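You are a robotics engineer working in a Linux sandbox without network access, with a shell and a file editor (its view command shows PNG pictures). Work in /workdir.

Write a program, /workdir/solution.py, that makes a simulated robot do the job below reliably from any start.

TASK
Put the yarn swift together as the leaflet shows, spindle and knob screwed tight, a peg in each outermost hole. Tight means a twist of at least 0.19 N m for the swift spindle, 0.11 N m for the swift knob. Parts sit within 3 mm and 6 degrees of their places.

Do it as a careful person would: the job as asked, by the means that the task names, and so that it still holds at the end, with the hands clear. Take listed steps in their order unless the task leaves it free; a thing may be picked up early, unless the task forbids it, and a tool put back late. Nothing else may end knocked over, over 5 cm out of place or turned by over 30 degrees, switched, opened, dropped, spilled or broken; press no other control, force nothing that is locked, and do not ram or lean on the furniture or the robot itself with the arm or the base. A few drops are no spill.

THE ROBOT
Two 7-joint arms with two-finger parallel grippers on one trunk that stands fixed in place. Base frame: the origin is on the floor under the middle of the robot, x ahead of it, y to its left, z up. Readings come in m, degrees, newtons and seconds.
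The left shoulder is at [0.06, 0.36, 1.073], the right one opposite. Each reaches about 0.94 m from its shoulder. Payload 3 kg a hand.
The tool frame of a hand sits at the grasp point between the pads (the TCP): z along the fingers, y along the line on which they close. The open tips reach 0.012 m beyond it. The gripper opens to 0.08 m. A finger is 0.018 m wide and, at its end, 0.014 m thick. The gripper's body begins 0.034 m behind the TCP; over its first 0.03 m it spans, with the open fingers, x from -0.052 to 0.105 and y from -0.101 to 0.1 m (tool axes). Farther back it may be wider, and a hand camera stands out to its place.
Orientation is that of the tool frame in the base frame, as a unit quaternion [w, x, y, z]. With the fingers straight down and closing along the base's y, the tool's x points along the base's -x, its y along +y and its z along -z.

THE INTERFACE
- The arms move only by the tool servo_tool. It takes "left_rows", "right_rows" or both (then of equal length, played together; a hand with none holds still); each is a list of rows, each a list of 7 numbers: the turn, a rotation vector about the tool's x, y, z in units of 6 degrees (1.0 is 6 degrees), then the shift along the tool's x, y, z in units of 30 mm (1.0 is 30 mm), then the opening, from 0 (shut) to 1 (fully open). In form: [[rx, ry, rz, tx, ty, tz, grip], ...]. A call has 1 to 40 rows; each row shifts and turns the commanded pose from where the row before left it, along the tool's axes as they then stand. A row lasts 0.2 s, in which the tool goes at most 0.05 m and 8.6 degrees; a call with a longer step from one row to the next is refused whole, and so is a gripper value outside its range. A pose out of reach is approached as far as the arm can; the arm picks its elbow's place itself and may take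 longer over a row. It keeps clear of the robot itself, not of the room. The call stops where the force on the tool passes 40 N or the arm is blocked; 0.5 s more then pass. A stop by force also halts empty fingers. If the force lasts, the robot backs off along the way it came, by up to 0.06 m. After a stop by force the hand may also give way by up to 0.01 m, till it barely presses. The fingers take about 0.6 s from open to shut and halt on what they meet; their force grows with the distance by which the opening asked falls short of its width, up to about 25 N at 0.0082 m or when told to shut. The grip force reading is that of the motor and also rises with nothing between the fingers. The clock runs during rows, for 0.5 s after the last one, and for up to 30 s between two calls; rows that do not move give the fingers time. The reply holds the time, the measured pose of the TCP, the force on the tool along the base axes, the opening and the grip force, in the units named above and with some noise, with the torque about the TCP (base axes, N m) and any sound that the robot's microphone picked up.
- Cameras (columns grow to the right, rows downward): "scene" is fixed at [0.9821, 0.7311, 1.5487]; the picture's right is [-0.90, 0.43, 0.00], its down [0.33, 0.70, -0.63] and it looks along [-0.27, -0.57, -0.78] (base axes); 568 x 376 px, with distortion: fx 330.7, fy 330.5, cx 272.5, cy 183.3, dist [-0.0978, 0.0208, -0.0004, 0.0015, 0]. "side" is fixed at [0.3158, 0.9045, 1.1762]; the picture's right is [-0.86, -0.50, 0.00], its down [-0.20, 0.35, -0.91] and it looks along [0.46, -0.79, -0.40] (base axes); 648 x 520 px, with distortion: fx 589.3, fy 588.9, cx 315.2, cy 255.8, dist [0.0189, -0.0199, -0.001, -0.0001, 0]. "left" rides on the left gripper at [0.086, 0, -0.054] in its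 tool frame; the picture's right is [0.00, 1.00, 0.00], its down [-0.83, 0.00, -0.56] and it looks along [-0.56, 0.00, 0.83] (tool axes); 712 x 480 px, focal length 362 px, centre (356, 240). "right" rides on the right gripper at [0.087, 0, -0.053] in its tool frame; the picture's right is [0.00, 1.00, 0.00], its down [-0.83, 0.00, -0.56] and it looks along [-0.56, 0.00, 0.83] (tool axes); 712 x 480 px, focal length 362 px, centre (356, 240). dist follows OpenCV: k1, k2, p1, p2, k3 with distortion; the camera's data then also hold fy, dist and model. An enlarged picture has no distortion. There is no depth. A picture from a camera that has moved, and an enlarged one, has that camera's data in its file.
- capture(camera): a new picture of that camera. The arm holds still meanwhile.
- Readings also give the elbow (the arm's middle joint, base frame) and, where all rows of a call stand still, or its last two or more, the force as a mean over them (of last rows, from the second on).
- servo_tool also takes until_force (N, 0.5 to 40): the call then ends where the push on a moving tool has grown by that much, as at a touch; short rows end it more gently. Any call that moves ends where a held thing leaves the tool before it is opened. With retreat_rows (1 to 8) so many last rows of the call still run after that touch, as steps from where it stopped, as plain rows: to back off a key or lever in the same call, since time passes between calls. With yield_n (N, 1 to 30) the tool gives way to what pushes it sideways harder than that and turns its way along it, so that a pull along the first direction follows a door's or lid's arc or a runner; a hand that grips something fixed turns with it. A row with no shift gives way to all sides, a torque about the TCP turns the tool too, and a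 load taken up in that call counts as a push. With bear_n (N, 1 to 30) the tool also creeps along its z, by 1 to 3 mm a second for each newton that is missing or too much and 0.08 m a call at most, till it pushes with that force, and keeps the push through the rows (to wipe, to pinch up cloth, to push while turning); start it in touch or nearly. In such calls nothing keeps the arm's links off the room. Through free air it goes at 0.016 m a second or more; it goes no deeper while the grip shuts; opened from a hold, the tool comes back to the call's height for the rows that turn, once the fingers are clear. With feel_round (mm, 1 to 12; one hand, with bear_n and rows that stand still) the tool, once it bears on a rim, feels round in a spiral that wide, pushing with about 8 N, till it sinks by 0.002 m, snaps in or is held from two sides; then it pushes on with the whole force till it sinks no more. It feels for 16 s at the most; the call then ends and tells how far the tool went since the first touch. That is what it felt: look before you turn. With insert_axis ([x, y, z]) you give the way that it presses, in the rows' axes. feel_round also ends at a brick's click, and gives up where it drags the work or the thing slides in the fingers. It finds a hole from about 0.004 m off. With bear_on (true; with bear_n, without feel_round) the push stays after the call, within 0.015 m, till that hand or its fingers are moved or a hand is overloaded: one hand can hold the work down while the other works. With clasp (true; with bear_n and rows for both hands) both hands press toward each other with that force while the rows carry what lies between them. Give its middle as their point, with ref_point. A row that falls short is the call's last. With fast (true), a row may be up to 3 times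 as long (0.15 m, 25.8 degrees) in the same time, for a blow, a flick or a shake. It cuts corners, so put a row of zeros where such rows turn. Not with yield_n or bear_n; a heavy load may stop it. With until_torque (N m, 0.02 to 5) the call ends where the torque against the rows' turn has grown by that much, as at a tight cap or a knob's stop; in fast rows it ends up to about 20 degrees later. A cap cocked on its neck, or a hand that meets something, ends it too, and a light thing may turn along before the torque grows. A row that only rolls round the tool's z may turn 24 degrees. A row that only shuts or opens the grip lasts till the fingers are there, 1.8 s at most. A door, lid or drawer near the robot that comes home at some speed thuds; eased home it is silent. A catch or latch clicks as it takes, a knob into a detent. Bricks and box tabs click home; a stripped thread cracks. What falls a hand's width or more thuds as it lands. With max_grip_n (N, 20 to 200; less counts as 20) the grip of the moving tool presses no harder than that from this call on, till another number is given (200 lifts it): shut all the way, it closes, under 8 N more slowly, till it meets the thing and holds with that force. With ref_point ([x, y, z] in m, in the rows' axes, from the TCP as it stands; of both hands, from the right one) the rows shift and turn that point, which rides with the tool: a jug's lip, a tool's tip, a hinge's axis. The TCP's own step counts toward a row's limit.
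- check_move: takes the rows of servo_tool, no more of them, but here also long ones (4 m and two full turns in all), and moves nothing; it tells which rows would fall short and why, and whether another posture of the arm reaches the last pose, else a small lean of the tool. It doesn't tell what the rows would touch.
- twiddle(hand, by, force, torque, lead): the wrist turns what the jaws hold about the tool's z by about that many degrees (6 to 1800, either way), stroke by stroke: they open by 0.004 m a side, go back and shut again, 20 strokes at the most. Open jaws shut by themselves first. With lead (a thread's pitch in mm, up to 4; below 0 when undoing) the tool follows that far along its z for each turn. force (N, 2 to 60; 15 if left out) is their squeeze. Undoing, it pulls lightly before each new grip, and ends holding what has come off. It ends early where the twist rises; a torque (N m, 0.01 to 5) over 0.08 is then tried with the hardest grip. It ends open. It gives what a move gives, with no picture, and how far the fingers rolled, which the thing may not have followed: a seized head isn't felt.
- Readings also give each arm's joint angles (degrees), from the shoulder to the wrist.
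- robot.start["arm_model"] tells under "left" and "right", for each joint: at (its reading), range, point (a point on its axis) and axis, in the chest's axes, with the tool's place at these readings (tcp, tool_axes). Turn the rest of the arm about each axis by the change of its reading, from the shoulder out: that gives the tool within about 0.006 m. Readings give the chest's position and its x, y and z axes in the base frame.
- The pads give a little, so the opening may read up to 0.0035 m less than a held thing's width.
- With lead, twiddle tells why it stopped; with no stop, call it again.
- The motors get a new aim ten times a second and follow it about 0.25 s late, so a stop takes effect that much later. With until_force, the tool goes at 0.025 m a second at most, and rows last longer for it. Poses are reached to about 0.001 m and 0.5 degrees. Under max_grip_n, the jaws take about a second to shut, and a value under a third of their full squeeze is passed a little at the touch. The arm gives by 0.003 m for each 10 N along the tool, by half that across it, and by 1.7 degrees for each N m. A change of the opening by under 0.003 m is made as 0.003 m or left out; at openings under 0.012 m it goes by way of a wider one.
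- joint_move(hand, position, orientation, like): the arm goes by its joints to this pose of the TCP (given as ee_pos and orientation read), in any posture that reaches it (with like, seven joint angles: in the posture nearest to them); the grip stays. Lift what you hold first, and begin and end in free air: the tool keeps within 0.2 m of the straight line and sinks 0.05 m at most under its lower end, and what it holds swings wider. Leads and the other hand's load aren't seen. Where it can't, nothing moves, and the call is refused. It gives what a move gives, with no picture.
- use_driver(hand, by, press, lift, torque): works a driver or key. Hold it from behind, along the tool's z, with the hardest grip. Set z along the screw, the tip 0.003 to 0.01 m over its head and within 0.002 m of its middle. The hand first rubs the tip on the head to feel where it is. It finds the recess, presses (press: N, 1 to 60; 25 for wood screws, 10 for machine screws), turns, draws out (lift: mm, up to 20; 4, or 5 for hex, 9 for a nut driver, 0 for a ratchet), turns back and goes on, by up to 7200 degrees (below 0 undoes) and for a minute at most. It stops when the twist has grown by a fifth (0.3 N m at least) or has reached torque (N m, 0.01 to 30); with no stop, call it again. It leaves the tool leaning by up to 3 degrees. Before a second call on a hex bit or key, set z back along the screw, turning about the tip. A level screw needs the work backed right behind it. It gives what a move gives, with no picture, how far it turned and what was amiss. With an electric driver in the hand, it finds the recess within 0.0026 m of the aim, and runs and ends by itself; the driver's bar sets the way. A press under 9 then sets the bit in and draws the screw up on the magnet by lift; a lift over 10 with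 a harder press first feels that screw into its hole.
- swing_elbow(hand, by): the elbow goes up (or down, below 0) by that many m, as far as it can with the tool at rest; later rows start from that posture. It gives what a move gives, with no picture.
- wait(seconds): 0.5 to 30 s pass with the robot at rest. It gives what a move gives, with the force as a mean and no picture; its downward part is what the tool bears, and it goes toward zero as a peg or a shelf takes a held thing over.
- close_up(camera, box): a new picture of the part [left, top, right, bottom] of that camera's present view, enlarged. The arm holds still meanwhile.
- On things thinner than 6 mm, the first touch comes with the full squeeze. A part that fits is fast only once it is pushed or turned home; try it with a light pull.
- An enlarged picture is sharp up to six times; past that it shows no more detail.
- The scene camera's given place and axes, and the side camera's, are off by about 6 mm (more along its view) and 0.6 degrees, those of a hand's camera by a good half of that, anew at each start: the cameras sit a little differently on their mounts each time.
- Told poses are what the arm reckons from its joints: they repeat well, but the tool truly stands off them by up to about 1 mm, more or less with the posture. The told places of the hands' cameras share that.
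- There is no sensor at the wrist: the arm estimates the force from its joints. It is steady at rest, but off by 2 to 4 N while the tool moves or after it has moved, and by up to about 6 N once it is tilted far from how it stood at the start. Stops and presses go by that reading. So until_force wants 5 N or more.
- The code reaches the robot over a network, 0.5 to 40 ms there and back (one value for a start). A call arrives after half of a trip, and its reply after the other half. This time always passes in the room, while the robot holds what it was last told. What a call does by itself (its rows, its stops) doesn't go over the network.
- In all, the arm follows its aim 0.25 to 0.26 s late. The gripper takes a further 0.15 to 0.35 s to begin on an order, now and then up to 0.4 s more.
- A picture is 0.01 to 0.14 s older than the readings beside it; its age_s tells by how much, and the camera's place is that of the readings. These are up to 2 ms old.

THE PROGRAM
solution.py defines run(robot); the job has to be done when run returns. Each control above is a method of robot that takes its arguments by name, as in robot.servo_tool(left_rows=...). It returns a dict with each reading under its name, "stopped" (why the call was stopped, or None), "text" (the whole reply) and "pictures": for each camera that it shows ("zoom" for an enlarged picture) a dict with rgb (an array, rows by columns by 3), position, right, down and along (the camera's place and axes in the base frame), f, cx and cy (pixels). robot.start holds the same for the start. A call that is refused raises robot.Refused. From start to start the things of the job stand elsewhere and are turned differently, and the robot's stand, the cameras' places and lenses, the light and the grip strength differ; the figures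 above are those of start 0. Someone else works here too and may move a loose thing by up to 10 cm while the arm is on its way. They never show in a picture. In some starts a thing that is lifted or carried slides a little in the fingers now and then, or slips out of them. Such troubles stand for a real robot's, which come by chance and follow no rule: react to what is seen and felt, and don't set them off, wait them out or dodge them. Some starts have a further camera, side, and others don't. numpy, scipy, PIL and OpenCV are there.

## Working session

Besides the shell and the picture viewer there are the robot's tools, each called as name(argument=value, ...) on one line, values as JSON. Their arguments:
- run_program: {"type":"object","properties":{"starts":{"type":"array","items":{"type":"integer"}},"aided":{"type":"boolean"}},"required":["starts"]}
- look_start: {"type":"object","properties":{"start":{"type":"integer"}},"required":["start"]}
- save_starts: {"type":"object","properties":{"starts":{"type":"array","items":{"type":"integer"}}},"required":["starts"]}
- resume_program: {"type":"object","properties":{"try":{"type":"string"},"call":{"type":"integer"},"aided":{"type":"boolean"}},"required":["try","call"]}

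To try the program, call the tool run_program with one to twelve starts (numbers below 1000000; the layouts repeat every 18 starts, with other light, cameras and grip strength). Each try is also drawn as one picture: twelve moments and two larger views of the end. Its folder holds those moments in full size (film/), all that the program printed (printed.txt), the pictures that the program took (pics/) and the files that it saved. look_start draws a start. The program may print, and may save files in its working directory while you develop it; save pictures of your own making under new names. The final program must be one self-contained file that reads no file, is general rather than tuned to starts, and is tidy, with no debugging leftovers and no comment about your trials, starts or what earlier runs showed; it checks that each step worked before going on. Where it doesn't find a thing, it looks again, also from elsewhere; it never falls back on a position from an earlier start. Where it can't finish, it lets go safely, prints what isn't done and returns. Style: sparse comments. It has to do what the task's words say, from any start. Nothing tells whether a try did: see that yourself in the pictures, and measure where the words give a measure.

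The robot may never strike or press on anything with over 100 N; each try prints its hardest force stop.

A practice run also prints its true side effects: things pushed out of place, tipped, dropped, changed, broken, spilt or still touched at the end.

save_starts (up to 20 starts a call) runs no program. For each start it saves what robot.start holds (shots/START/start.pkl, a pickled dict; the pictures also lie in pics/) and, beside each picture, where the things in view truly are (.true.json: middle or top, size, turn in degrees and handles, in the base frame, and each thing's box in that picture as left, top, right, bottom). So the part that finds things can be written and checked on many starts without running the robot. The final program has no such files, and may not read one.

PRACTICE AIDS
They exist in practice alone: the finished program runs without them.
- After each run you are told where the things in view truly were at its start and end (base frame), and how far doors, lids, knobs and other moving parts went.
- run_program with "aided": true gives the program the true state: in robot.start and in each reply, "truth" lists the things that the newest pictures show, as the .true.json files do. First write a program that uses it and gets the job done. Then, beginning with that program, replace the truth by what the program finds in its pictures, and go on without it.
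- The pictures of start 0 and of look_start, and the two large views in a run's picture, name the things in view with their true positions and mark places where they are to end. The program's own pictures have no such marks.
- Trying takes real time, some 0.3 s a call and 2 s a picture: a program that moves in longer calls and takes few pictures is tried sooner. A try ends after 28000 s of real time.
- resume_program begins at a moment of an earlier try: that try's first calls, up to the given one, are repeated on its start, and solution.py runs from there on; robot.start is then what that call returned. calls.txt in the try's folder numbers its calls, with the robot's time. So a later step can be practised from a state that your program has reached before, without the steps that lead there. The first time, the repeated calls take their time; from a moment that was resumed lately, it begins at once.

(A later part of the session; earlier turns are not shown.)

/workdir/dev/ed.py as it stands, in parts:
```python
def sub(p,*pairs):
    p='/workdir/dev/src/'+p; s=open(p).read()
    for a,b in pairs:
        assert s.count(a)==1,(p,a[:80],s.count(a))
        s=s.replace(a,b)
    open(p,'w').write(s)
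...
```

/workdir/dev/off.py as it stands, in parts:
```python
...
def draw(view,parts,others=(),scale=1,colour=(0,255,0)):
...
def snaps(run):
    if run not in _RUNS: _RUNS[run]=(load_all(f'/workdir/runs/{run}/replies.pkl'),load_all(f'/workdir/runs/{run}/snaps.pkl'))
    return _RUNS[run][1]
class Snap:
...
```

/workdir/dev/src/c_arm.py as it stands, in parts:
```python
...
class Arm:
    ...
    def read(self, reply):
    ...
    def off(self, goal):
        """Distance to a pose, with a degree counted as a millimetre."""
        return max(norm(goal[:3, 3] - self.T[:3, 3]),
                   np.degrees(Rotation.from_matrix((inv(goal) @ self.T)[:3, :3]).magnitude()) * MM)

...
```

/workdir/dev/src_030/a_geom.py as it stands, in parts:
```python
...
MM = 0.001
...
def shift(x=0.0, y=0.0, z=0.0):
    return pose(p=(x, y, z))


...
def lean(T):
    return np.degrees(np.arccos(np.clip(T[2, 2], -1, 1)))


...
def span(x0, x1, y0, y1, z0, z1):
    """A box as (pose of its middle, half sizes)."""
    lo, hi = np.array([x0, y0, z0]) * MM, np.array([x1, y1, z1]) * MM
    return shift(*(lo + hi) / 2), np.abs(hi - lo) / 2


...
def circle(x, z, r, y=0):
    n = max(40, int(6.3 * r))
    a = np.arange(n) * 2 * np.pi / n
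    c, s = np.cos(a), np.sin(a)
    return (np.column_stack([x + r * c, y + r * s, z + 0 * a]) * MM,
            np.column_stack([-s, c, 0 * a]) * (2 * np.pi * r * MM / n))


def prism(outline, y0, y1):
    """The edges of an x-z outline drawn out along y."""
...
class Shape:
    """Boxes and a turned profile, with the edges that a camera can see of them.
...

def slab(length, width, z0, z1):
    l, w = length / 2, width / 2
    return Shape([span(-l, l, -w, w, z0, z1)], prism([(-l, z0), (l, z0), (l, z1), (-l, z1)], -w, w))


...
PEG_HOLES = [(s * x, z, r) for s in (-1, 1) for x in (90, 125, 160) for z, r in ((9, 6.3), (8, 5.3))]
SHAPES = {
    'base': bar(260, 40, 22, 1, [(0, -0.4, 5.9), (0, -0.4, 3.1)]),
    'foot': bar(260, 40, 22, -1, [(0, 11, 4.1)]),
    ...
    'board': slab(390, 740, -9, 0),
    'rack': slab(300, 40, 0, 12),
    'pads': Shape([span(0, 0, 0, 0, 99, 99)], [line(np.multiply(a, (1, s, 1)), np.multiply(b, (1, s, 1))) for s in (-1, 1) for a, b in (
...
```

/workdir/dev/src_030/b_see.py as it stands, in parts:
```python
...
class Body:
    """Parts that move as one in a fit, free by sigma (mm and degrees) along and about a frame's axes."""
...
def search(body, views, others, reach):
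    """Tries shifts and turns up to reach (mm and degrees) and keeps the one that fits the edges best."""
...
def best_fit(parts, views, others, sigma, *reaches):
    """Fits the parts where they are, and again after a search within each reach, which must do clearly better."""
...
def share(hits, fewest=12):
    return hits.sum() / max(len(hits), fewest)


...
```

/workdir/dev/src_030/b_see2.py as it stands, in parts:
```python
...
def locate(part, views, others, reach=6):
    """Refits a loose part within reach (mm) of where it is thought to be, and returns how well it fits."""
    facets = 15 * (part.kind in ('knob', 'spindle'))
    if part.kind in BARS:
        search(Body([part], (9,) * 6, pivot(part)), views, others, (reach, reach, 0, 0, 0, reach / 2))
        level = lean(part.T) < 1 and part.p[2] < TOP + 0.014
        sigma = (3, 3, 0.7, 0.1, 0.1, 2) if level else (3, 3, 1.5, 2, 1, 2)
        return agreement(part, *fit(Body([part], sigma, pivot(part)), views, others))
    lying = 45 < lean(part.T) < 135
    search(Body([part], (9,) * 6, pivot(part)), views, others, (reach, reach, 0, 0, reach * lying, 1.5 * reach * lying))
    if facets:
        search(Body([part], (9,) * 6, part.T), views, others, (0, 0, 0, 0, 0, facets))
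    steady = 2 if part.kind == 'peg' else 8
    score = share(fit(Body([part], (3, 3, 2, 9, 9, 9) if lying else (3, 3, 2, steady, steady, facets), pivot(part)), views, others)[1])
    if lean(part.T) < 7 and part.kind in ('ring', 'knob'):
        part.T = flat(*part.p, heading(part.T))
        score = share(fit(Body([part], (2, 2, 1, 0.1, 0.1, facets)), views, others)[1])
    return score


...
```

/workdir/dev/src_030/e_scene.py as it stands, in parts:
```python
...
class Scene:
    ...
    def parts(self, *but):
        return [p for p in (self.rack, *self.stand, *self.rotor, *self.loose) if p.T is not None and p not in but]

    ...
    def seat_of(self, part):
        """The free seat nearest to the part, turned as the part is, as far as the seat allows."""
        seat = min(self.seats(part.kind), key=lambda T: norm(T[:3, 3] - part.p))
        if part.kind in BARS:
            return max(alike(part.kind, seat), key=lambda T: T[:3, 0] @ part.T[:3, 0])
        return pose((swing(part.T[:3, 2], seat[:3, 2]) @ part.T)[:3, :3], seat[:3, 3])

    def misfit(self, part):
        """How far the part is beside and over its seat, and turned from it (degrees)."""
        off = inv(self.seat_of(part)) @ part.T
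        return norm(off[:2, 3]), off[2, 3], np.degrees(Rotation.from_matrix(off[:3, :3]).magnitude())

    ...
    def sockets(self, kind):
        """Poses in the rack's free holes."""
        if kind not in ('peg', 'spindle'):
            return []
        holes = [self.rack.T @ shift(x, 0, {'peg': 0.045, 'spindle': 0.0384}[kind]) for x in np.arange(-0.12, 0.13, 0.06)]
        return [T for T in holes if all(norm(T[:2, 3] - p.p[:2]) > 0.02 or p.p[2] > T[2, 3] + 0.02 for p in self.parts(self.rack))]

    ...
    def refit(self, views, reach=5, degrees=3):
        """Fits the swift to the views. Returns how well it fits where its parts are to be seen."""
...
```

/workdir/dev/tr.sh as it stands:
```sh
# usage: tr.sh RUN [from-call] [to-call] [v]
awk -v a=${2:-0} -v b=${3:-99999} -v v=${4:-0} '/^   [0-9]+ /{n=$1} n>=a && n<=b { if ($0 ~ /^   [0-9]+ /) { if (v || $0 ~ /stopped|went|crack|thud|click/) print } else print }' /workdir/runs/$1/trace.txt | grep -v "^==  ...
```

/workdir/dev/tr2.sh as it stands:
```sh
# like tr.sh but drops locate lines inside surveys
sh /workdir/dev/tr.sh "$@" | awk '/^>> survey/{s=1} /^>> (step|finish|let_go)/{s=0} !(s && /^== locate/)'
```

```bash
cd /workdir; cat dev/t39.py; W=190 sh dev/tr2.sh 030_start37 | grep -nE '^(>>|!!|##)' | sed -n '/peg/,$p' | cut -c1-150 | tail -62
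```

```text
exec(open('/workdir/dev/off.py').read())
run,n,kind=sys.argv[1].split(':')
s=snap(run,int(n),'take_in'); sc=s.scene; sc.home=None
_fs=find_small
def find_small(k,*a):
    for score,T in _fs(k,*a):
        if k==kind: print('level',a[-1],'%.2f'%score,T[:3,3]*1000,'lean %.0f'%lean(T),'over %.3f'%overhang(sc.board,T[:3,3]))
        yield score,T
_fb=find_bar
def find_bar(k,*a):
    for score,T in _fb(k,*a):
        if k==kind: print('level',a[-1],'%.2f'%score,T[:3,3]*1000,'h %.0f lean %.0f'%(heading(T),lean(T)))
        yield score,T
for v in s.views: v.fix=np.eye(4)
sc.take_in(s.views)
print([ (t['name'],t['centre']) for t in s.d['truth'] if NAMES.get(t['name'])==kind])
ims=[draw(v,sc.parts()) for v in s.views]
cv2.imwrite('view/s.png',np.vstack([np.hstack(ims[:2]),np.hstack(ims[2:])]))
386:>> fetch [714 t1084.9] peg[816.3 -163.6 774. ] h0.1 l0.3 err[1.3 -0.6 -0. ] 
390:>> mate [722 t1115.7] right<peg[816.9 -163.4 799.1] h45.1 l0.2 err[0.9 -0.4 0.1]> 
405:>> step [761 t1161.4] 
411:>> shove [761 t1161.4] 
415:>> fetch [774 t1190.3] peg[876.2 -163.6 774.2] h0.1 l0.1 err[1.2 -0.6 0.2] 
420:!! fetch: the fingers met something on their way down
421:!! step: the fingers met something on their way down
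422:>> let_go [781 t1202.7] 
423:>> survey [783 t1205.3] 
426:>> step [801 t1232.0] 
428:>> fetch [801 t1232.0] peg[875.8 -163.6 774.3] h0.1 l0.3 err[0.8 -0.6 0.3] 
432:>> mate [809 t1261.6] right<peg[876.9 -162.6 798.6] h45.2 l0.2 err[0.9 0.4 -0.4]> 
433:## drop peg at row 4
435:!! mate: the peg slipped out of the fingers
436:!! step: the peg slipped out of the fingers
437:>> let_go [810 t1265.3] 
438:>> survey [812 t1267.7] 
441:>> step [830 t1294.3] 
447:>> shove [830 t1294.3] 
455:>> fetch [843 t1341.5] peg[805.2 -71.9 737.5] h125.6 l86.4 err[0.2 0.1 0.5] 
459:>> mate [852 t1363.3] right<peg[805.2 -70.1 762.7] h143.8 l89.5 err[0.2 0.9 -1.3]> 
485:!! mate: the peg does not go into its place
486:!! step: the peg does not go into its place
487:>> let_go [920 t1448.1] 
488:>> put_back [920 t1448.1] right<peg[623.9 229.8 856.3] h84.4 l1.1 err[0.9 1.8 2.3]>
489:>> lay_down [920 t1448.1] right<peg[623.9 229.8 856.3] h84.4 l1.1 err[0.9 1.8 2.3]> 
491:>> survey [927 t1461.5] 
494:>> step [945 t1489.3] 
500:>> fetch [945 t1489.3] peg[805.1 -34. 737.5] h-83.1 l87.0 err[0.1 0. 0.5] 
504:>> mate [953 t1523.5] right<peg[805.7 -33. 762. ] h-87.8 l87.4 err[0.7 0. 0. ]> 
513:>> step [973 t1543.9] 
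514:!! step: the peg was not found
515:>> let_go [973 t1543.9] 
516:>> survey [975 t1547.5] 
519:>> step [993 t1573.7] 
520:!! step: the peg was not found
521:>> let_go [993 t1573.7] 
522:>> survey [993 t1573.7] 
525:>> step [1011 t1616.8] 
526:!! step: the peg was not found
527:>> let_go [1011 t1616.8] 
528:>> survey [1011 t1616.8] 
531:>> step [1029 t1655.8] 
532:!! step: the peg was not found
533:>> let_go [1029 t1655.8] 
534:>> survey [1029 t1655.8] 
537:>> step [1047 t1696.9] 
538:!! step: the peg was not found
539:>> let_go [1047 t1696.9] 
540:>> survey [1047 t1696.9] 
543:>> step [1065 t1735.7] 
544:!! step: the peg was not found
545:>> let_go [1065 t1735.7] 
546:>> survey [1065 t1735.7] 
549:>> step [1083 t1776.7] 
550:!! step: the peg was not found
551:>> let_go [1083 t1776.7] 
552:>> survey [1083 t1776.7] 
555:>> step [1101 t1818.2] 
556:!! step: the peg was not found
557:>> let_go [1101 t1818.2] 
558:>> park [1101 t1818.2] 
```

```bash
cd /workdir; W=230 sh dev/tr2.sh 030_start37 774 782 v | cut -c1-260; W=200 sh dev/tr2.sh 030_start37 852 921 v | grep -vE 'capture|close_u' | cut -c1-210
```

```text
 774 capture camera=left pic#177
== refit base[764.2 161.7 739.8] h67.9 l0.2 err[-0.8 0.7 -0.2] spin87.7 8 8 -> 0.7684
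== route peg[876.2 -163.6 774.2] h0.1 l0.1 err[1.2 -0.6 0.2] -> right c3.3 grip[0. 0. 20.] t-25 roll0 seat=True
>> fetch [774 t1190.3] peg[876.2 -163.6 774.2] h0.1 l0.1 err[1.2 -0.6 0.2] 
== route peg[876.2 -163.6 774.2] h0.1 l0.1 err[1.2 -0.6 0.2] False -> right c3.3 grip[0. 0. 20.] t-25 roll0 seat=True
 775 L12 p[469.0,438.4,1028.7] F[-1.1,-0.5,0.0] M[0.27,0.16,0.1] w43.7/0.1 q[112,34,-126,145,31,60,-35] t1194.2 | 
 776 R16 p[876.7,-165.0,848.0] F[-0.4,0.9,1.3] M[-0.14,0.12,-0.07] w25.8/0.1 q[-140,-70,137,63,48,38,-4] t1197.9 | 
 777 R1 p[876.7,-164.7,847.8] F[-0.5,0.9,1.0] M[-0.18,0.1,-0.07] w25.8/0.1 q[-140,-70,137,63,48,38,-4] t1198.6 | 
 778 capture camera=right pic#178
== locate peg[876.1 -163.1 774.3] h0.0 l0.4 err[1.1 -0.1 0.3] 0.97
== route peg[876.1 -163.1 774.3] h0.0 l0.4 err[1.1 -0.1 0.3] False -> right c2.3 grip[0. 0. 20.] t-25 roll0 seat=True
 779 R2 p[875.6,-162.9,823.8] F[-0.9,0.9,1.3] M[-0.14,-0.1,-0.09] w25.8/0.2 q[-140,-73,138,62,49,37,-4] t1200.0 | 
 780 R6 p[876.3,-162.8,806.0] F[-1.6,0.9,7.6] M[-0.4,0.57,-0.09] w25.8/0.1 q[-142,-75,138,59,49,37,-4] t1201.7 until_force=8 | 
 781 R3 p[876.6,-163.3,805.9] F[-2.2,1.2,1.4] M[-0.28,-0.08,-0.05] w25.8/0.0 q[-141,-75,138,60,50,36,-4] t1202.7 until_force=8 | FORCE@2
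!! fetch: the fingers met something on their way down
!! step: the fingers met something on their way down
>> let_go [781 t1202.7] 
 782 R2 p[876.4,-163.0,805.9] F[-2.4,1.6,1.2] M[-0.32,-0.12,-0.09] w37.8/0.1 q[-141,-75,138,60,50,35,-4] t1204.0 | 
 852 R2 p[806.2,-71.2,771.3] F[-0.4,1.0,-0.8] M[-0.18,-0.06,-0.11] w12.6/35.3 q[-123,-86,121,57,31,50,-107] t1363.3 | 
>> mate [852 t1363.3] right<peg[805.2 -70.1 762.7] h143.8 l89.5 err[0.2 0.9 -1.3]> 
 853 R22 p[618.6,220.4,872.8] F[-1.0,0.1,1.1] M[-0.25,-0.03,-0.13] w12.6/36.0 q[-110,-58,141,82,110,52,-109] t1368.3 | 
 854 R1 p[618.6,220.3,872.7] F[-1.1,0.1,1.1] M[-0.25,-0.03,-0.13] w12.6/36.2 q[-110,-58,141,82,110,52,-109] t1369.0 | 
== refit_load right<peg[619.3 228.3 874.4] h84.6 l5.7 err[0.3 1.3 1.4]> -> 0.8456 held[1. 0. -0.2][0.4 -5.6 -0.5]
== refit base[767.5 162.3 740.1] h67.7 l0.5 err[2.5 1.3 0.1] spin176.3 5 3 -> 0.7461
 857 R1 p[624.1,222.9,864.3] F[-1.1,-0.4,1.4] M[-0.23,-0.06,-0.06] w12.6/36.2 q[-110,-61,139,78,104,52,-102] t1370.7 | 
 858 R2 p[623.9,224.2,856.5] F[-0.8,0.1,2.4] M[-0.24,0.04,0.09] w12.6/35.7 q[-110,-62,139,77,104,51,-101] t1371.6 | 
 859 R1 p[623.8,224.4,856.8] F[-0.8,0.3,2.3] M[-0.24,0.03,0.09] w12.6/36.1 q[-110,-62,139,77,104,52,-101] t1372.3 | 
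== refit_load right<peg[624.6 232.3 857.8] h84.6 l3.8 err[0.6 1.3 1.8]> -> 0.8239 held[0.7 -0. -0.9][0.5 -1.9 -0.6]
== refit base[767.1 161.8 740. ] h68.8 l0.5 err[2.1 0.8 -0. ] spin175.0 5 3 -> 0.7889
 862 R2 p[624.8,223.2,852.5] F[-0.9,0.7,1.6] M[-0.29,0.03,0.07] w12.6/35.9 q[-111,-62,141,78,109,52,-106] t1374.3 | 
 863 R2 p[624.0,223.1,850.8] F[-1.1,1.0,1.5] M[-0.23,-0.05,0.01] w12.6/36.3 q[-111,-62,141,78,109,52,-106] t1375.2 | 
 864 R11 p[623.1,223.1,838.3] F[-1.0,1.4,2.4] M[-0.22,0.0,-0.04] w12.6/35.7 q[-111,-63,141,77,110,52,-107] t1378.0 until_force=5 | FORCE@11
 865 R3 p[623.0,223.3,836.8] F[-3.4,2.2,5.6] M[-0.16,0.03,-0.05] w12.6/36.0 q[-111,-63,141,77,110,52,-106] t1379.1 until_force=5 | 
 866 R1 p[623.2,223.6,836.6] F[-3.5,2.1,5.3] M[-0.16,0.02,-0.06] w12.6/35.7 q[-111,-63,141,77,110,52,-106] t1379.8 | 
== refit_load right<peg[623.9 231.2 837.5] h84.5 l1.0 err[0.9 1.2 1.5]> -> 0.9418 held[1.2 0. -0.7][0.3 -1.4 -0.4]
== refit base[766.4 160.3 740.2] h67.8 l0.3 err[1.4 -0.7 0.2] spin176.2 5 3 -> 0.7132
 869 R2 p[623.8,222.3,853.8] F[-1.4,1.4,0.1] M[-0.13,-0.12,-0.14] w12.6/36.0 q[-110,-62,140,78,109,52,-105] t1381.7 | 
 870 R3 p[622.2,223.0,871.9] F[-1.8,0.6,0.9] M[-0.11,-0.08,-0.17] w12.6/36.1 q[-109,-60,139,80,109,52,-106] t1382.9 | 
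 871 R1 p[622.1,223.0,871.8] F[-1.9,0.6,1.0] M[-0.11,-0.09,-0.18] w12.6/36.8 q[-109,-60,139,80,109,52,-106] t1383.6 | 
== refit_load right<peg[622.7 229.3 872.6] h84.5 l1.3 err[0.7 -0.7 1.6]> -> 0.9048 held[2.3 -0. -1.4][0.4 -2.8 -0.5]
== refit base[766.6 159.2 740.9] h66.7 l0.4 err[1.6 -1.8 0.9] spin176.2 5 3 -> 0.7582
 874 R1 p[624.2,225.8,865.1] F[-2.1,0.7,1.5] M[-0.27,-0.17,-0.21] w12.6/36.1 q[-109,-61,139,78,108,52,-104] t1385.2 | 
 875 R2 p[624.8,226.2,856.9] F[-1.9,0.9,1.7] M[-0.29,-0.12,-0.15] w12.6/35.7 q[-110,-62,139,78,108,52,-104] t1386.1 | 
 876 R1 p[624.6,226.3,856.9] F[-2.0,1.0,1.7] M[-0.3,-0.12,-0.15] w12.6/35.6 q[-110,-62,139,78,108,52,-104] t1386.8 | 
== refit_load right<peg[625.1 232.3 857.6] h84.4 l0.9 err[0.1 -0.7 1.6]> -> 0.8573 held[2.6 0. -1.6][0.4 -3.6 -0.5]
== refit base[766.1 159.5 741.2] h68.3 l0.5 err[1.1 -1.5 1.2] spin174.9 5 3 -> 0.8174
 879 R2 p[624.5,225.0,853.5] F[-2.3,0.5,1.9] M[-0.38,-0.22,-0.11] w12.6/36.6 q[-110,-63,138,77,107,52,-103] t1388.5 | 
 880 R2 p[623.8,225.5,851.2] F[-1.9,-0.1,1.8] M[-0.36,-0.15,-0.15] w12.6/36.0 q[-109,-63,138,77,107,52,-103] t1389.4 | 
 881 R40 p[623.1,224.5,839.3] F[-1.5,1.1,1.7] M[-0.22,-0.04,-0.13] w12.6/35.8 q[-110,-64,139,77,109,52,-104] t1398.0 until_force=7 | 
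 882 R13 p[624.0,225.5,836.7] F[-3.0,1.6,5.3] M[-0.22,0.02,-0.11] w12.6/36.1 q[-111,-64,140,76,108,51,-104] t1401.1 until_force=7 | 
 883 R1 p[624.0,225.4,836.6] F[-3.0,1.7,5.3] M[-0.24,0.01,-0.12] w12.6/36.6 q[-111,-64,140,76,108,51,-104] t1401.8 | 
== refit_load right<peg[624.6 231.7 837.6] h84.5 l1.1 err[0.6 -0.3 1.6]> -> 0.9148 held[2.1 0. -1.5][0.3 -4.4 -0.4]
== refit base[766.8 160.7 740.2] h67.7 l0.4 err[1.8 -0.3 0.2] spin175.4 5 3 -> 0.8218
 886 R2 p[624.7,225.0,853.8] F[-2.2,-0.2,-0.2] M[-0.08,-0.15,-0.26] w12.6/36.3 q[-110,-62,139,77,107,51,-104] t1403.6 | 
 887 R3 p[623.1,226.3,872.5] F[-1.5,-0.4,1.5] M[-0.27,-0.04,-0.06] w12.6/35.8 q[-109,-61,138,78,106,52,-102] t1404.7 | 
 888 R1 p[623.3,226.1,872.5] F[-1.4,-0.6,1.5] M[-0.27,-0.03,-0.04] w12.6/36.1 q[-109,-61,138,78,106,52,-102] t1405.4 | 
== refit_load right<peg[624. 233.5 873.8] h84.3 l1.7 err[1. 0.5 1.8]> -> 0.8114 held[1. 0. -1.1][0.4 -2.5 -0.5]
== refit base[766.6 159.5 740.7] h66.9 l0.3 err[1.6 -1.5 0.7] spin175.5 5 3 -> 0.7484
 891 R1 p[624.5,227.3,865.1] F[-1.3,0.4,2.1] M[-0.42,-0.03,-0.08] w12.6/36.0 q[-110,-61,139,78,108,52,-104] t1407.2 | 
 892 R3 p[625.5,225.1,855.0] F[-1.2,-0.1,1.6] M[-0.29,-0.08,-0.03] w12.6/35.8 q[-110,-62,139,78,109,52,-105] t1408.3 | 
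 893 R1 p[625.3,225.3,855.3] F[-1.1,0.0,1.7] M[-0.29,-0.07,-0.02] w12.6/36.3 q[-110,-62,139,78,109,52,-105] t1409.0 | 
== refit_load right<peg[626. 232.9 856.8] h84.4 l1.0 err[1. 0.9 1.8]> -> 0.8054 held[0.7 0. -1.1][0.3 -1.3 -0.4]
== refit base[767.6 162.3 739.6] h68.6 l0.4 err[2.6 1.3 -0.4] spin174.8 5 3 -> 0.7752
 896 R2 p[625.3,224.3,851.4] F[-1.3,-0.2,2.0] M[-0.22,-0.01,-0.15] w12.6/36.1 q[-110,-62,140,78,110,52,-106] t1410.9 | 
 897 R2 p[625.2,224.4,850.4] F[-1.3,-0.6,1.9] M[-0.14,0.02,-0.15] w12.6/36.0 q[-110,-62,140,78,110,52,-106] t1411.8 | 
 898 R40 p[622.8,223.7,838.8] F[-2.5,0.4,2.1] M[-0.27,0.1,-0.06] w12.6/35.7 q[-111,-63,141,78,111,52,-107] t1420.3 until_force=7 | 
 899 R13 p[623.8,225.0,834.4] F[-3.7,0.5,3.3] M[-0.25,0.1,-0.03] w12.6/35.7 q[-111,-64,141,77,111,52,-107] t1423.4 until_force=7 | 
 900 R1 p[623.8,225.0,834.3] F[-3.7,0.6,3.1] M[-0.26,0.1,-0.03] w12.6/35.7 q[-111,-64,141,77,111,52,-107] t1424.2 | 
== refit_load right<peg[624.5 232.7 835.9] h84.5 l1.1 err[0.5 0.7 1.9]> -> 0.9522 held[0.6 0. -1. ][0.2 -1.1 -0.3]
== refit base[767.1 160.6 740.4] h67.7 l0.2 err[2.1 -0.4 0.4] spin175.9 5 3 -> 0.6857
 903 R2 p[625.5,223.8,857.5] F[-2.4,-0.1,1.1] M[-0.22,-0.15,-0.14] w12.6/35.7 q[-110,-62,139,78,110,52,-106] t1426.0 | 
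 904 R3 p[622.2,224.2,871.5] F[-1.3,1.3,1.2] M[-0.31,-0.03,-0.23] w12.6/36.2 q[-109,-60,139,80,110,52,-106] t1427.1 | 
 905 R1 p[622.2,224.3,871.4] F[-1.3,1.4,1.1] M[-0.31,-0.03,-0.23] w12.6/35.8 q[-109,-60,139,80,110,52,-106] t1427.8 | 
== refit_load right<peg[622.9 232.3 873. ] h84.4 l0.8 err[0.9 1.3 2. ]> -> 0.8509 held[0.4 0.1 -0.9][0.3 -0.3 -0.4]
== refit base[766.4 160.1 740.4] h68.0 l0.6 err[1.4 -0.9 0.4] spin175.9 5 3 -> 0.7655
 908 R1 p[622.5,222.3,865.0] F[-1.3,0.9,2.7] M[-0.45,0.05,-0.13] w12.6/35.8 q[-110,-60,139,80,111,53,-108] t1429.5 | 
 909 R3 p[623.8,221.9,856.0] F[-1.5,0.7,2.4] M[-0.42,0.0,-0.1] w12.6/35.8 q[-110,-61,139,79,111,53,-107] t1430.6 | 
 910 R1 p[623.7,222.0,856.2] F[-1.5,0.9,2.5] M[-0.43,-0.01,-0.11] w12.6/36.1 q[-110,-61,139,79,111,53,-107] t1431.3 | 
== refit_load right<peg[624.3 230.2 857.9] h84.5 l0.7 err[0.3 1.2 1.9]> -> 0.8221 held[0.2 0.2 -0.7][0.3 -0.1 -0.5]
== refit base[768.6 164. 739. ] h69.3 l0.5 err[3.6 3. -1. ] spin176.3 5 3 -> 0.7057
 913 R2 p[623.9,220.9,852.2] F[-1.4,0.3,2.4] M[-0.29,-0.01,-0.13] w12.6/35.9 q[-110,-62,140,79,112,53,-108] t1433.3 | 
 914 R2 p[623.9,221.0,849.9] F[-1.6,0.5,2.6] M[-0.19,-0.01,-0.11] w12.6/36.1 q[-110,-62,140,79,112,53,-108] t1434.2 | 
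 915 R40 p[622.3,220.4,838.6] F[-2.1,0.4,2.5] M[-0.27,0.0,-0.08] w12.6/35.4 q[-111,-63,141,79,112,53,-109] t1442.7 until_force=7 | 
 916 R11 p[622.9,221.6,835.7] F[-4.6,1.3,5.6] M[-0.11,-0.04,-0.04] w12.6/35.8 q[-111,-63,141,78,113,53,-109] t1445.4 until_force=7 | 
 917 R1 p[622.5,221.1,835.5] F[-3.7,1.1,4.3] M[-0.1,-0.02,-0.03] w12.6/35.7 q[-111,-63,141,78,113,53,-109] t1446.1 | 
== refit_load right<peg[623.3 229.4 837.2] h84.5 l1.2 err[1.3 1.4 2.2]> -> 0.9791 held[0.1 0. -0.6][0.2 0.2 -0.3]
== refit base[767.2 160.3 740.3] h67.7 l0.1 err[2.2 -0.7 0.3] spin176.9 5 3 -> 0.7825
 920 R2 p[623.1,221.4,854.6] F[-1.9,-0.4,0.1] M[0.03,-0.09,-0.22] w12.6/36.0 q[-110,-62,139,79,112,53,-107] t1448.1 | 
!! mate: the peg does not go into its place
!! step: the peg does not go into its place
>> let_go [920 t1448.1] 
>> put_back [920 t1448.1] right<peg[623.9 229.8 856.3] h84.4 l1.1 err[0.9 1.8 2.3]>
>> lay_down [920 t1448.1] right<peg[623.9 229.8 856.3] h84.4 l1.1 err[0.9 1.8 2.3]> 
 921 R30 p[806.4,-32.8,786.1] F[-1.6,-0.5,0.8] M[-0.08,-0.18,-0.21] w12.6/36.4 q[-141,-81,132,49,88,70,79] t1454.7 | 
```

```bash
cd /workdir; cat > /tmp/q.py <<'EOF'
exec(open('/workdir/dev/off.py').read())
run='030_start37'
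for d in snaps(run):
    if d['name']=='refit' and 852<d['n']<921:
        s=Snap(run,d); sc=s.scene; r=sc.refit(s.views); p=sc.loose[0]
        print(d['n'],'%.2f'%r,'misfit',np.array(sc.misfit(p))*[1000,1000,1],'rotor',sc.rotor[0].p*1000,'lean %.2f'%lean(sc.rotor[0].T),'seat',sc.seat_of(p)[:3,3]*1000,[ (t['name'],t['centre'],t.get('tilt')) for t in d['truth'] if 'arm' in t['name']])
        if d['n']==868: cv2.imwrite('view/s.png',np.hstack([draw(v,sc.parts()) for v in s.views]))
EOF
OMP_NUM_THREADS=1 python3 /tmp/q.py
```

```text
856 0.75 misfit [ 6.764 37.735  5.583] rotor [768.015 162.166 794.076] lean 0.55 seat [624.576 232.153 836.596] [('lower arm', [0.765, 0.161, 0.794], 0), ('upper arm', [0.765, 0.161, 0.794], 0)]
861 0.79 misfit [ 1.615 20.92   3.752] rotor [767.973 160.168 794.662] lean 0.49 seat [624.706 230.681 836.894] [('lower arm', [0.765, 0.161, 0.794], 0), ('upper arm', [0.765, 0.161, 0.794], 0)]
868 0.71 misfit [ 4.268 13.977  5.059] rotor [767.543 161.182 794.754] lean 4.84 seat [621.709 233.32  823.21 ] [('lower arm', [0.764, 0.162, 0.795], 4), ('upper arm', [0.765, 0.162, 0.795], 4)]
873 0.76 misfit [ 3.684 35.82   1.443] rotor [766.846 159.293 794.896] lean 0.37 seat [624.704 232.261 836.755] [('lower arm', [0.765, 0.161, 0.794], 0), ('upper arm', [0.765, 0.161, 0.794], 0)]
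878 0.82 misfit [ 0.932 20.957  1.191] rotor [767.246 158.928 794.753] lean 0.50 seat [624.789 231.279 836.613] [('lower arm', [0.765, 0.161, 0.794], 0), ('upper arm', [0.765, 0.161, 0.794], 0)]
885 0.82 misfit [ 4.219 13.703  5.515] rotor [767.069 159.775 795.384] lean 4.53 seat [621.845 233.217 823.619] [('lower arm', [0.765, 0.162, 0.795], 5), ('upper arm', [0.765, 0.162, 0.795], 5)]
890 0.75 misfit [ 1.558 37.096  1.8  ] rotor [766.891 159.412 794.704] lean 0.34 seat [625.372 233.534 836.647] [('lower arm', [0.765, 0.161, 0.794], 0), ('upper arm', [0.765, 0.161, 0.794], 0)]
895 0.78 misfit [ 0.972 20.166  0.84 ] rotor [768.511 160.351 794.333] lean 0.53 seat [625.803 231.936 836.652] [('lower arm', [0.765, 0.161, 0.794], 0), ('upper arm', [0.765, 0.161, 0.794], 0)]
902 0.69 misfit [3.097 9.805 4.853] rotor [767.31  160.818 794.46 ] lean 4.36 seat [622.788 234.342 825.902] [('lower arm', [0.766, 0.161, 0.794], 1), ('upper arm', [0.766, 0.161, 0.795], 3)]
907 0.77 misfit [ 2.545 35.974  1.149] rotor [766.899 159.842 794.395] lean 0.59 seat [623.626 230.093 837.038] [('lower arm', [0.765, 0.161, 0.794], 0), ('upper arm', [0.765, 0.161, 0.794], 1)]
912 0.71 misfit [ 1.285 20.989  0.206] rotor [769.345 162.772 794.064] lean 0.72 seat [624.21  228.952 836.926] [('lower arm', [0.765, 0.161, 0.794], 0), ('upper arm', [0.765, 0.161, 0.794], 1)]
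919 0.78 misfit [ 3.545 13.235  5.277] rotor [767.504 159.817 794.775] lean 4.27 seat [620.718 229.781 823.758] [('lower arm', [0.765, 0.161, 0.795], 4), ('upper arm', [0.766, 0.161, 0.795], 4)]
```

View /workdir/view/s.png

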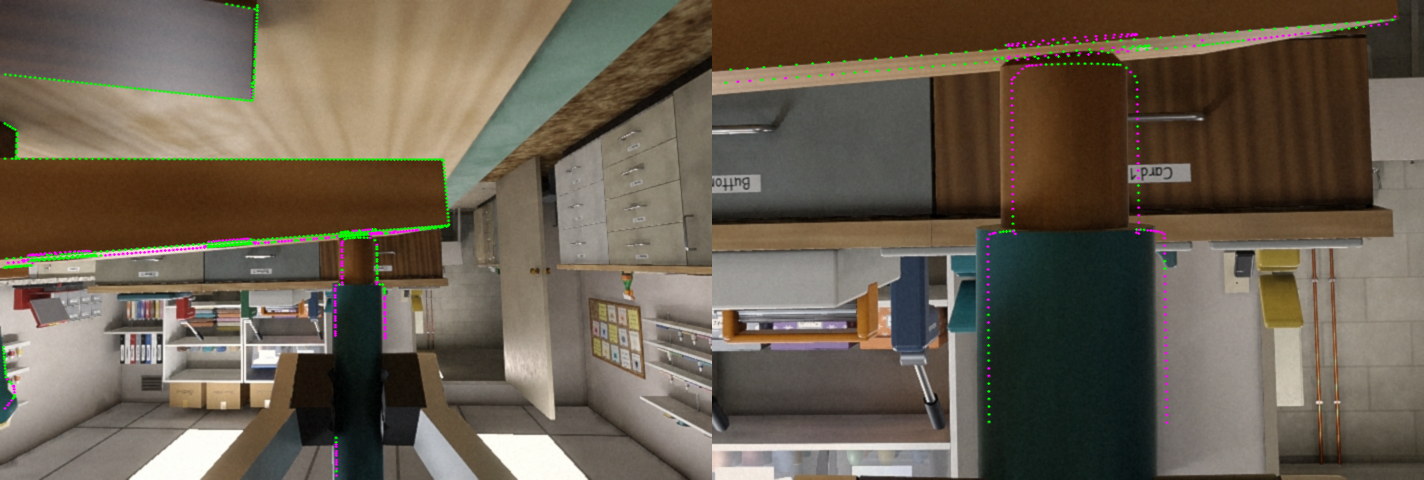

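```bash
cd /workdir; python3 - <<'EOF'
exec(open('/workdir/dev/ed.py').read())
sub('a_geom.py',
("""def slab(length, width, z0, z1):
    l, w = length / 2, width / 2
    return Shape([span(-l, l, -w, w, z0, z1)], prism([(-l, z0), (l, z0), (l, z1), (-l, z1)], -w, w))
""","""def slab(length, width, z0, z1, circles=()):
    l, w = length / 2, width / 2
    edges = prism([(-l, z0), (l, z0), (l, z1), (-l, z1)], -w, w) + [circle(*c) for c in circles]
    return Shape([span(-l, l, -w, w, z0, z1)], edges)
"""),
("'rack': slab(300, 40, 0, 12),","'rack': slab(300, 40, 0, 12, [(x, 12, 5.5) for x in SOCKETS]),"),
("SHAPES = {\n","SOCKETS = (-120, -60, 0, 60, 120)\nSHAPES = {\n"))
sub('e_scene.py',("holes = [self.rack.T @ shift(x, 0, {'peg': 0.045, 'spindle': 0.0384}[kind]) for x in np.arange(-0.12, 0.13, 0.06)]",
 "holes = [self.rack.T @ shift(x * MM, 0, {'peg': 0.045, 'spindle': 0.0384}[kind]) for x in SOCKETS]"))
sub('b_see2.py',("""    if facets:
        search(Body([part], (9,) * 6, part.T), views, others, (0, 0, 0, 0, 0, facets))
    steady""","""    if facets:
        search(Body([part], (9,) * 6, part.T), views, others, (0, 0, 0, 0, 0, facets))
    elif part.kind == 'peg' and not lying:  # it has play in its hole
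        search(Body([part], (9,) * 6, part.T @ shift(z=-0.039)), views, others, (0, 0, 0, 11, 11, 0))
    steady"""))
EOF
cat > /tmp/q.py <<'EOF'
exec(open('/workdir/dev/off.py').read())
run='029_start23'
D=[d for d in snaps(run) if d['name']=='locate' and d['parts'][d['part']][0]=='peg']
ims=[]
for d in D[1:3]:
    s=Snap(run,d); sc=s.scene; locate(s.part,s.views,sc.parts()); was=sc.rack.T
    h=best_fit([sc.rack],s.views,sc.parts(),(2,2,1,0,0,0.5),(4,4,0,0,0,0)); print(share(h),was[:3,3]*1000,sc.rack.p*1000,s.part.p*1000,lean(s.part.T))
    ims.append(draw(s.views[0],sc.parts(),scale=3)[300:1100,700:1500])
cv2.imwrite('view/s.png',np.hstack(ims))
EOF
OMP_NUM_THREADS=1 python3 /tmp/q.py
```

```text
Traceback (most recent call last):
  File "/tmp/q.py", line 3, in <module>
    D=[d for d in snaps(run) if d['name']=='locate' and d['parts'][d['part']][0]=='peg']
                                                        ~~~~~~~~~~^^^^^^^^^^^
TypeError: list indices must be integers or slices, not NoneType
```

View /workdir/view/s.png

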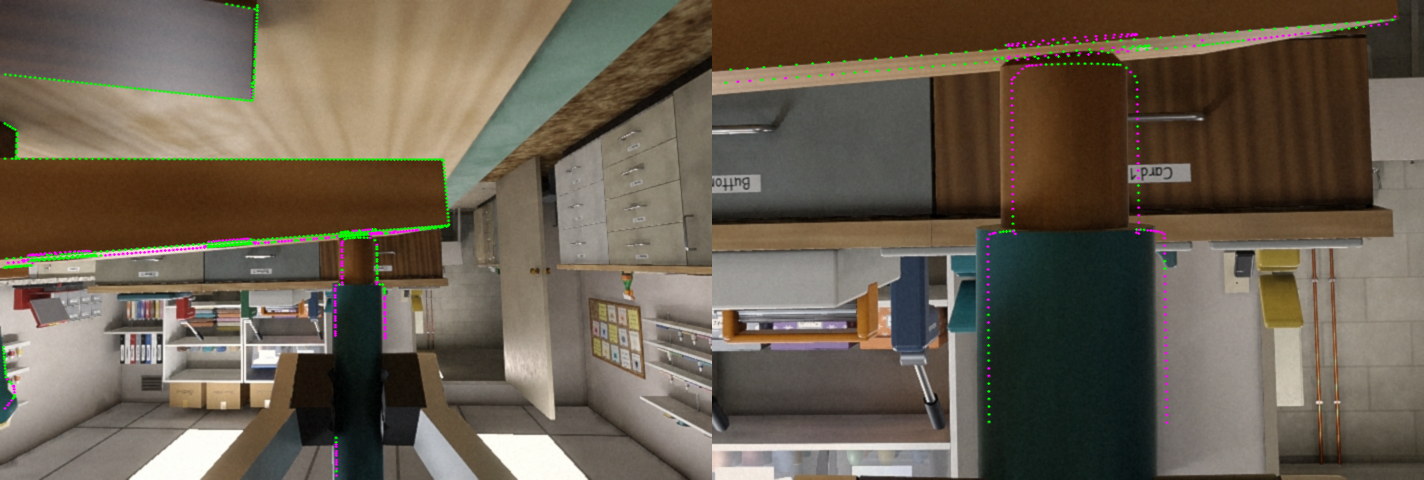

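```bash
cd /workdir; sed -i "s/d\['name'\]=='locate' and /d['name']=='locate' and d['part'] and /" /tmp/q.py; OMP_NUM_THREADS=1 python3 /tmp/q.py
```

```text
0.8320875 [ 754.558 -163.682  728.743] [ 754.829 -163.273  728.599] [ 754.856 -162.92   773.701] 0.2689289462790324
0.87560153 [ 754.558 -163.682  728.743] [ 754.655 -163.286  728.666] [ 815.669 -163.4    772.7  ] 0.3953982316668307
```

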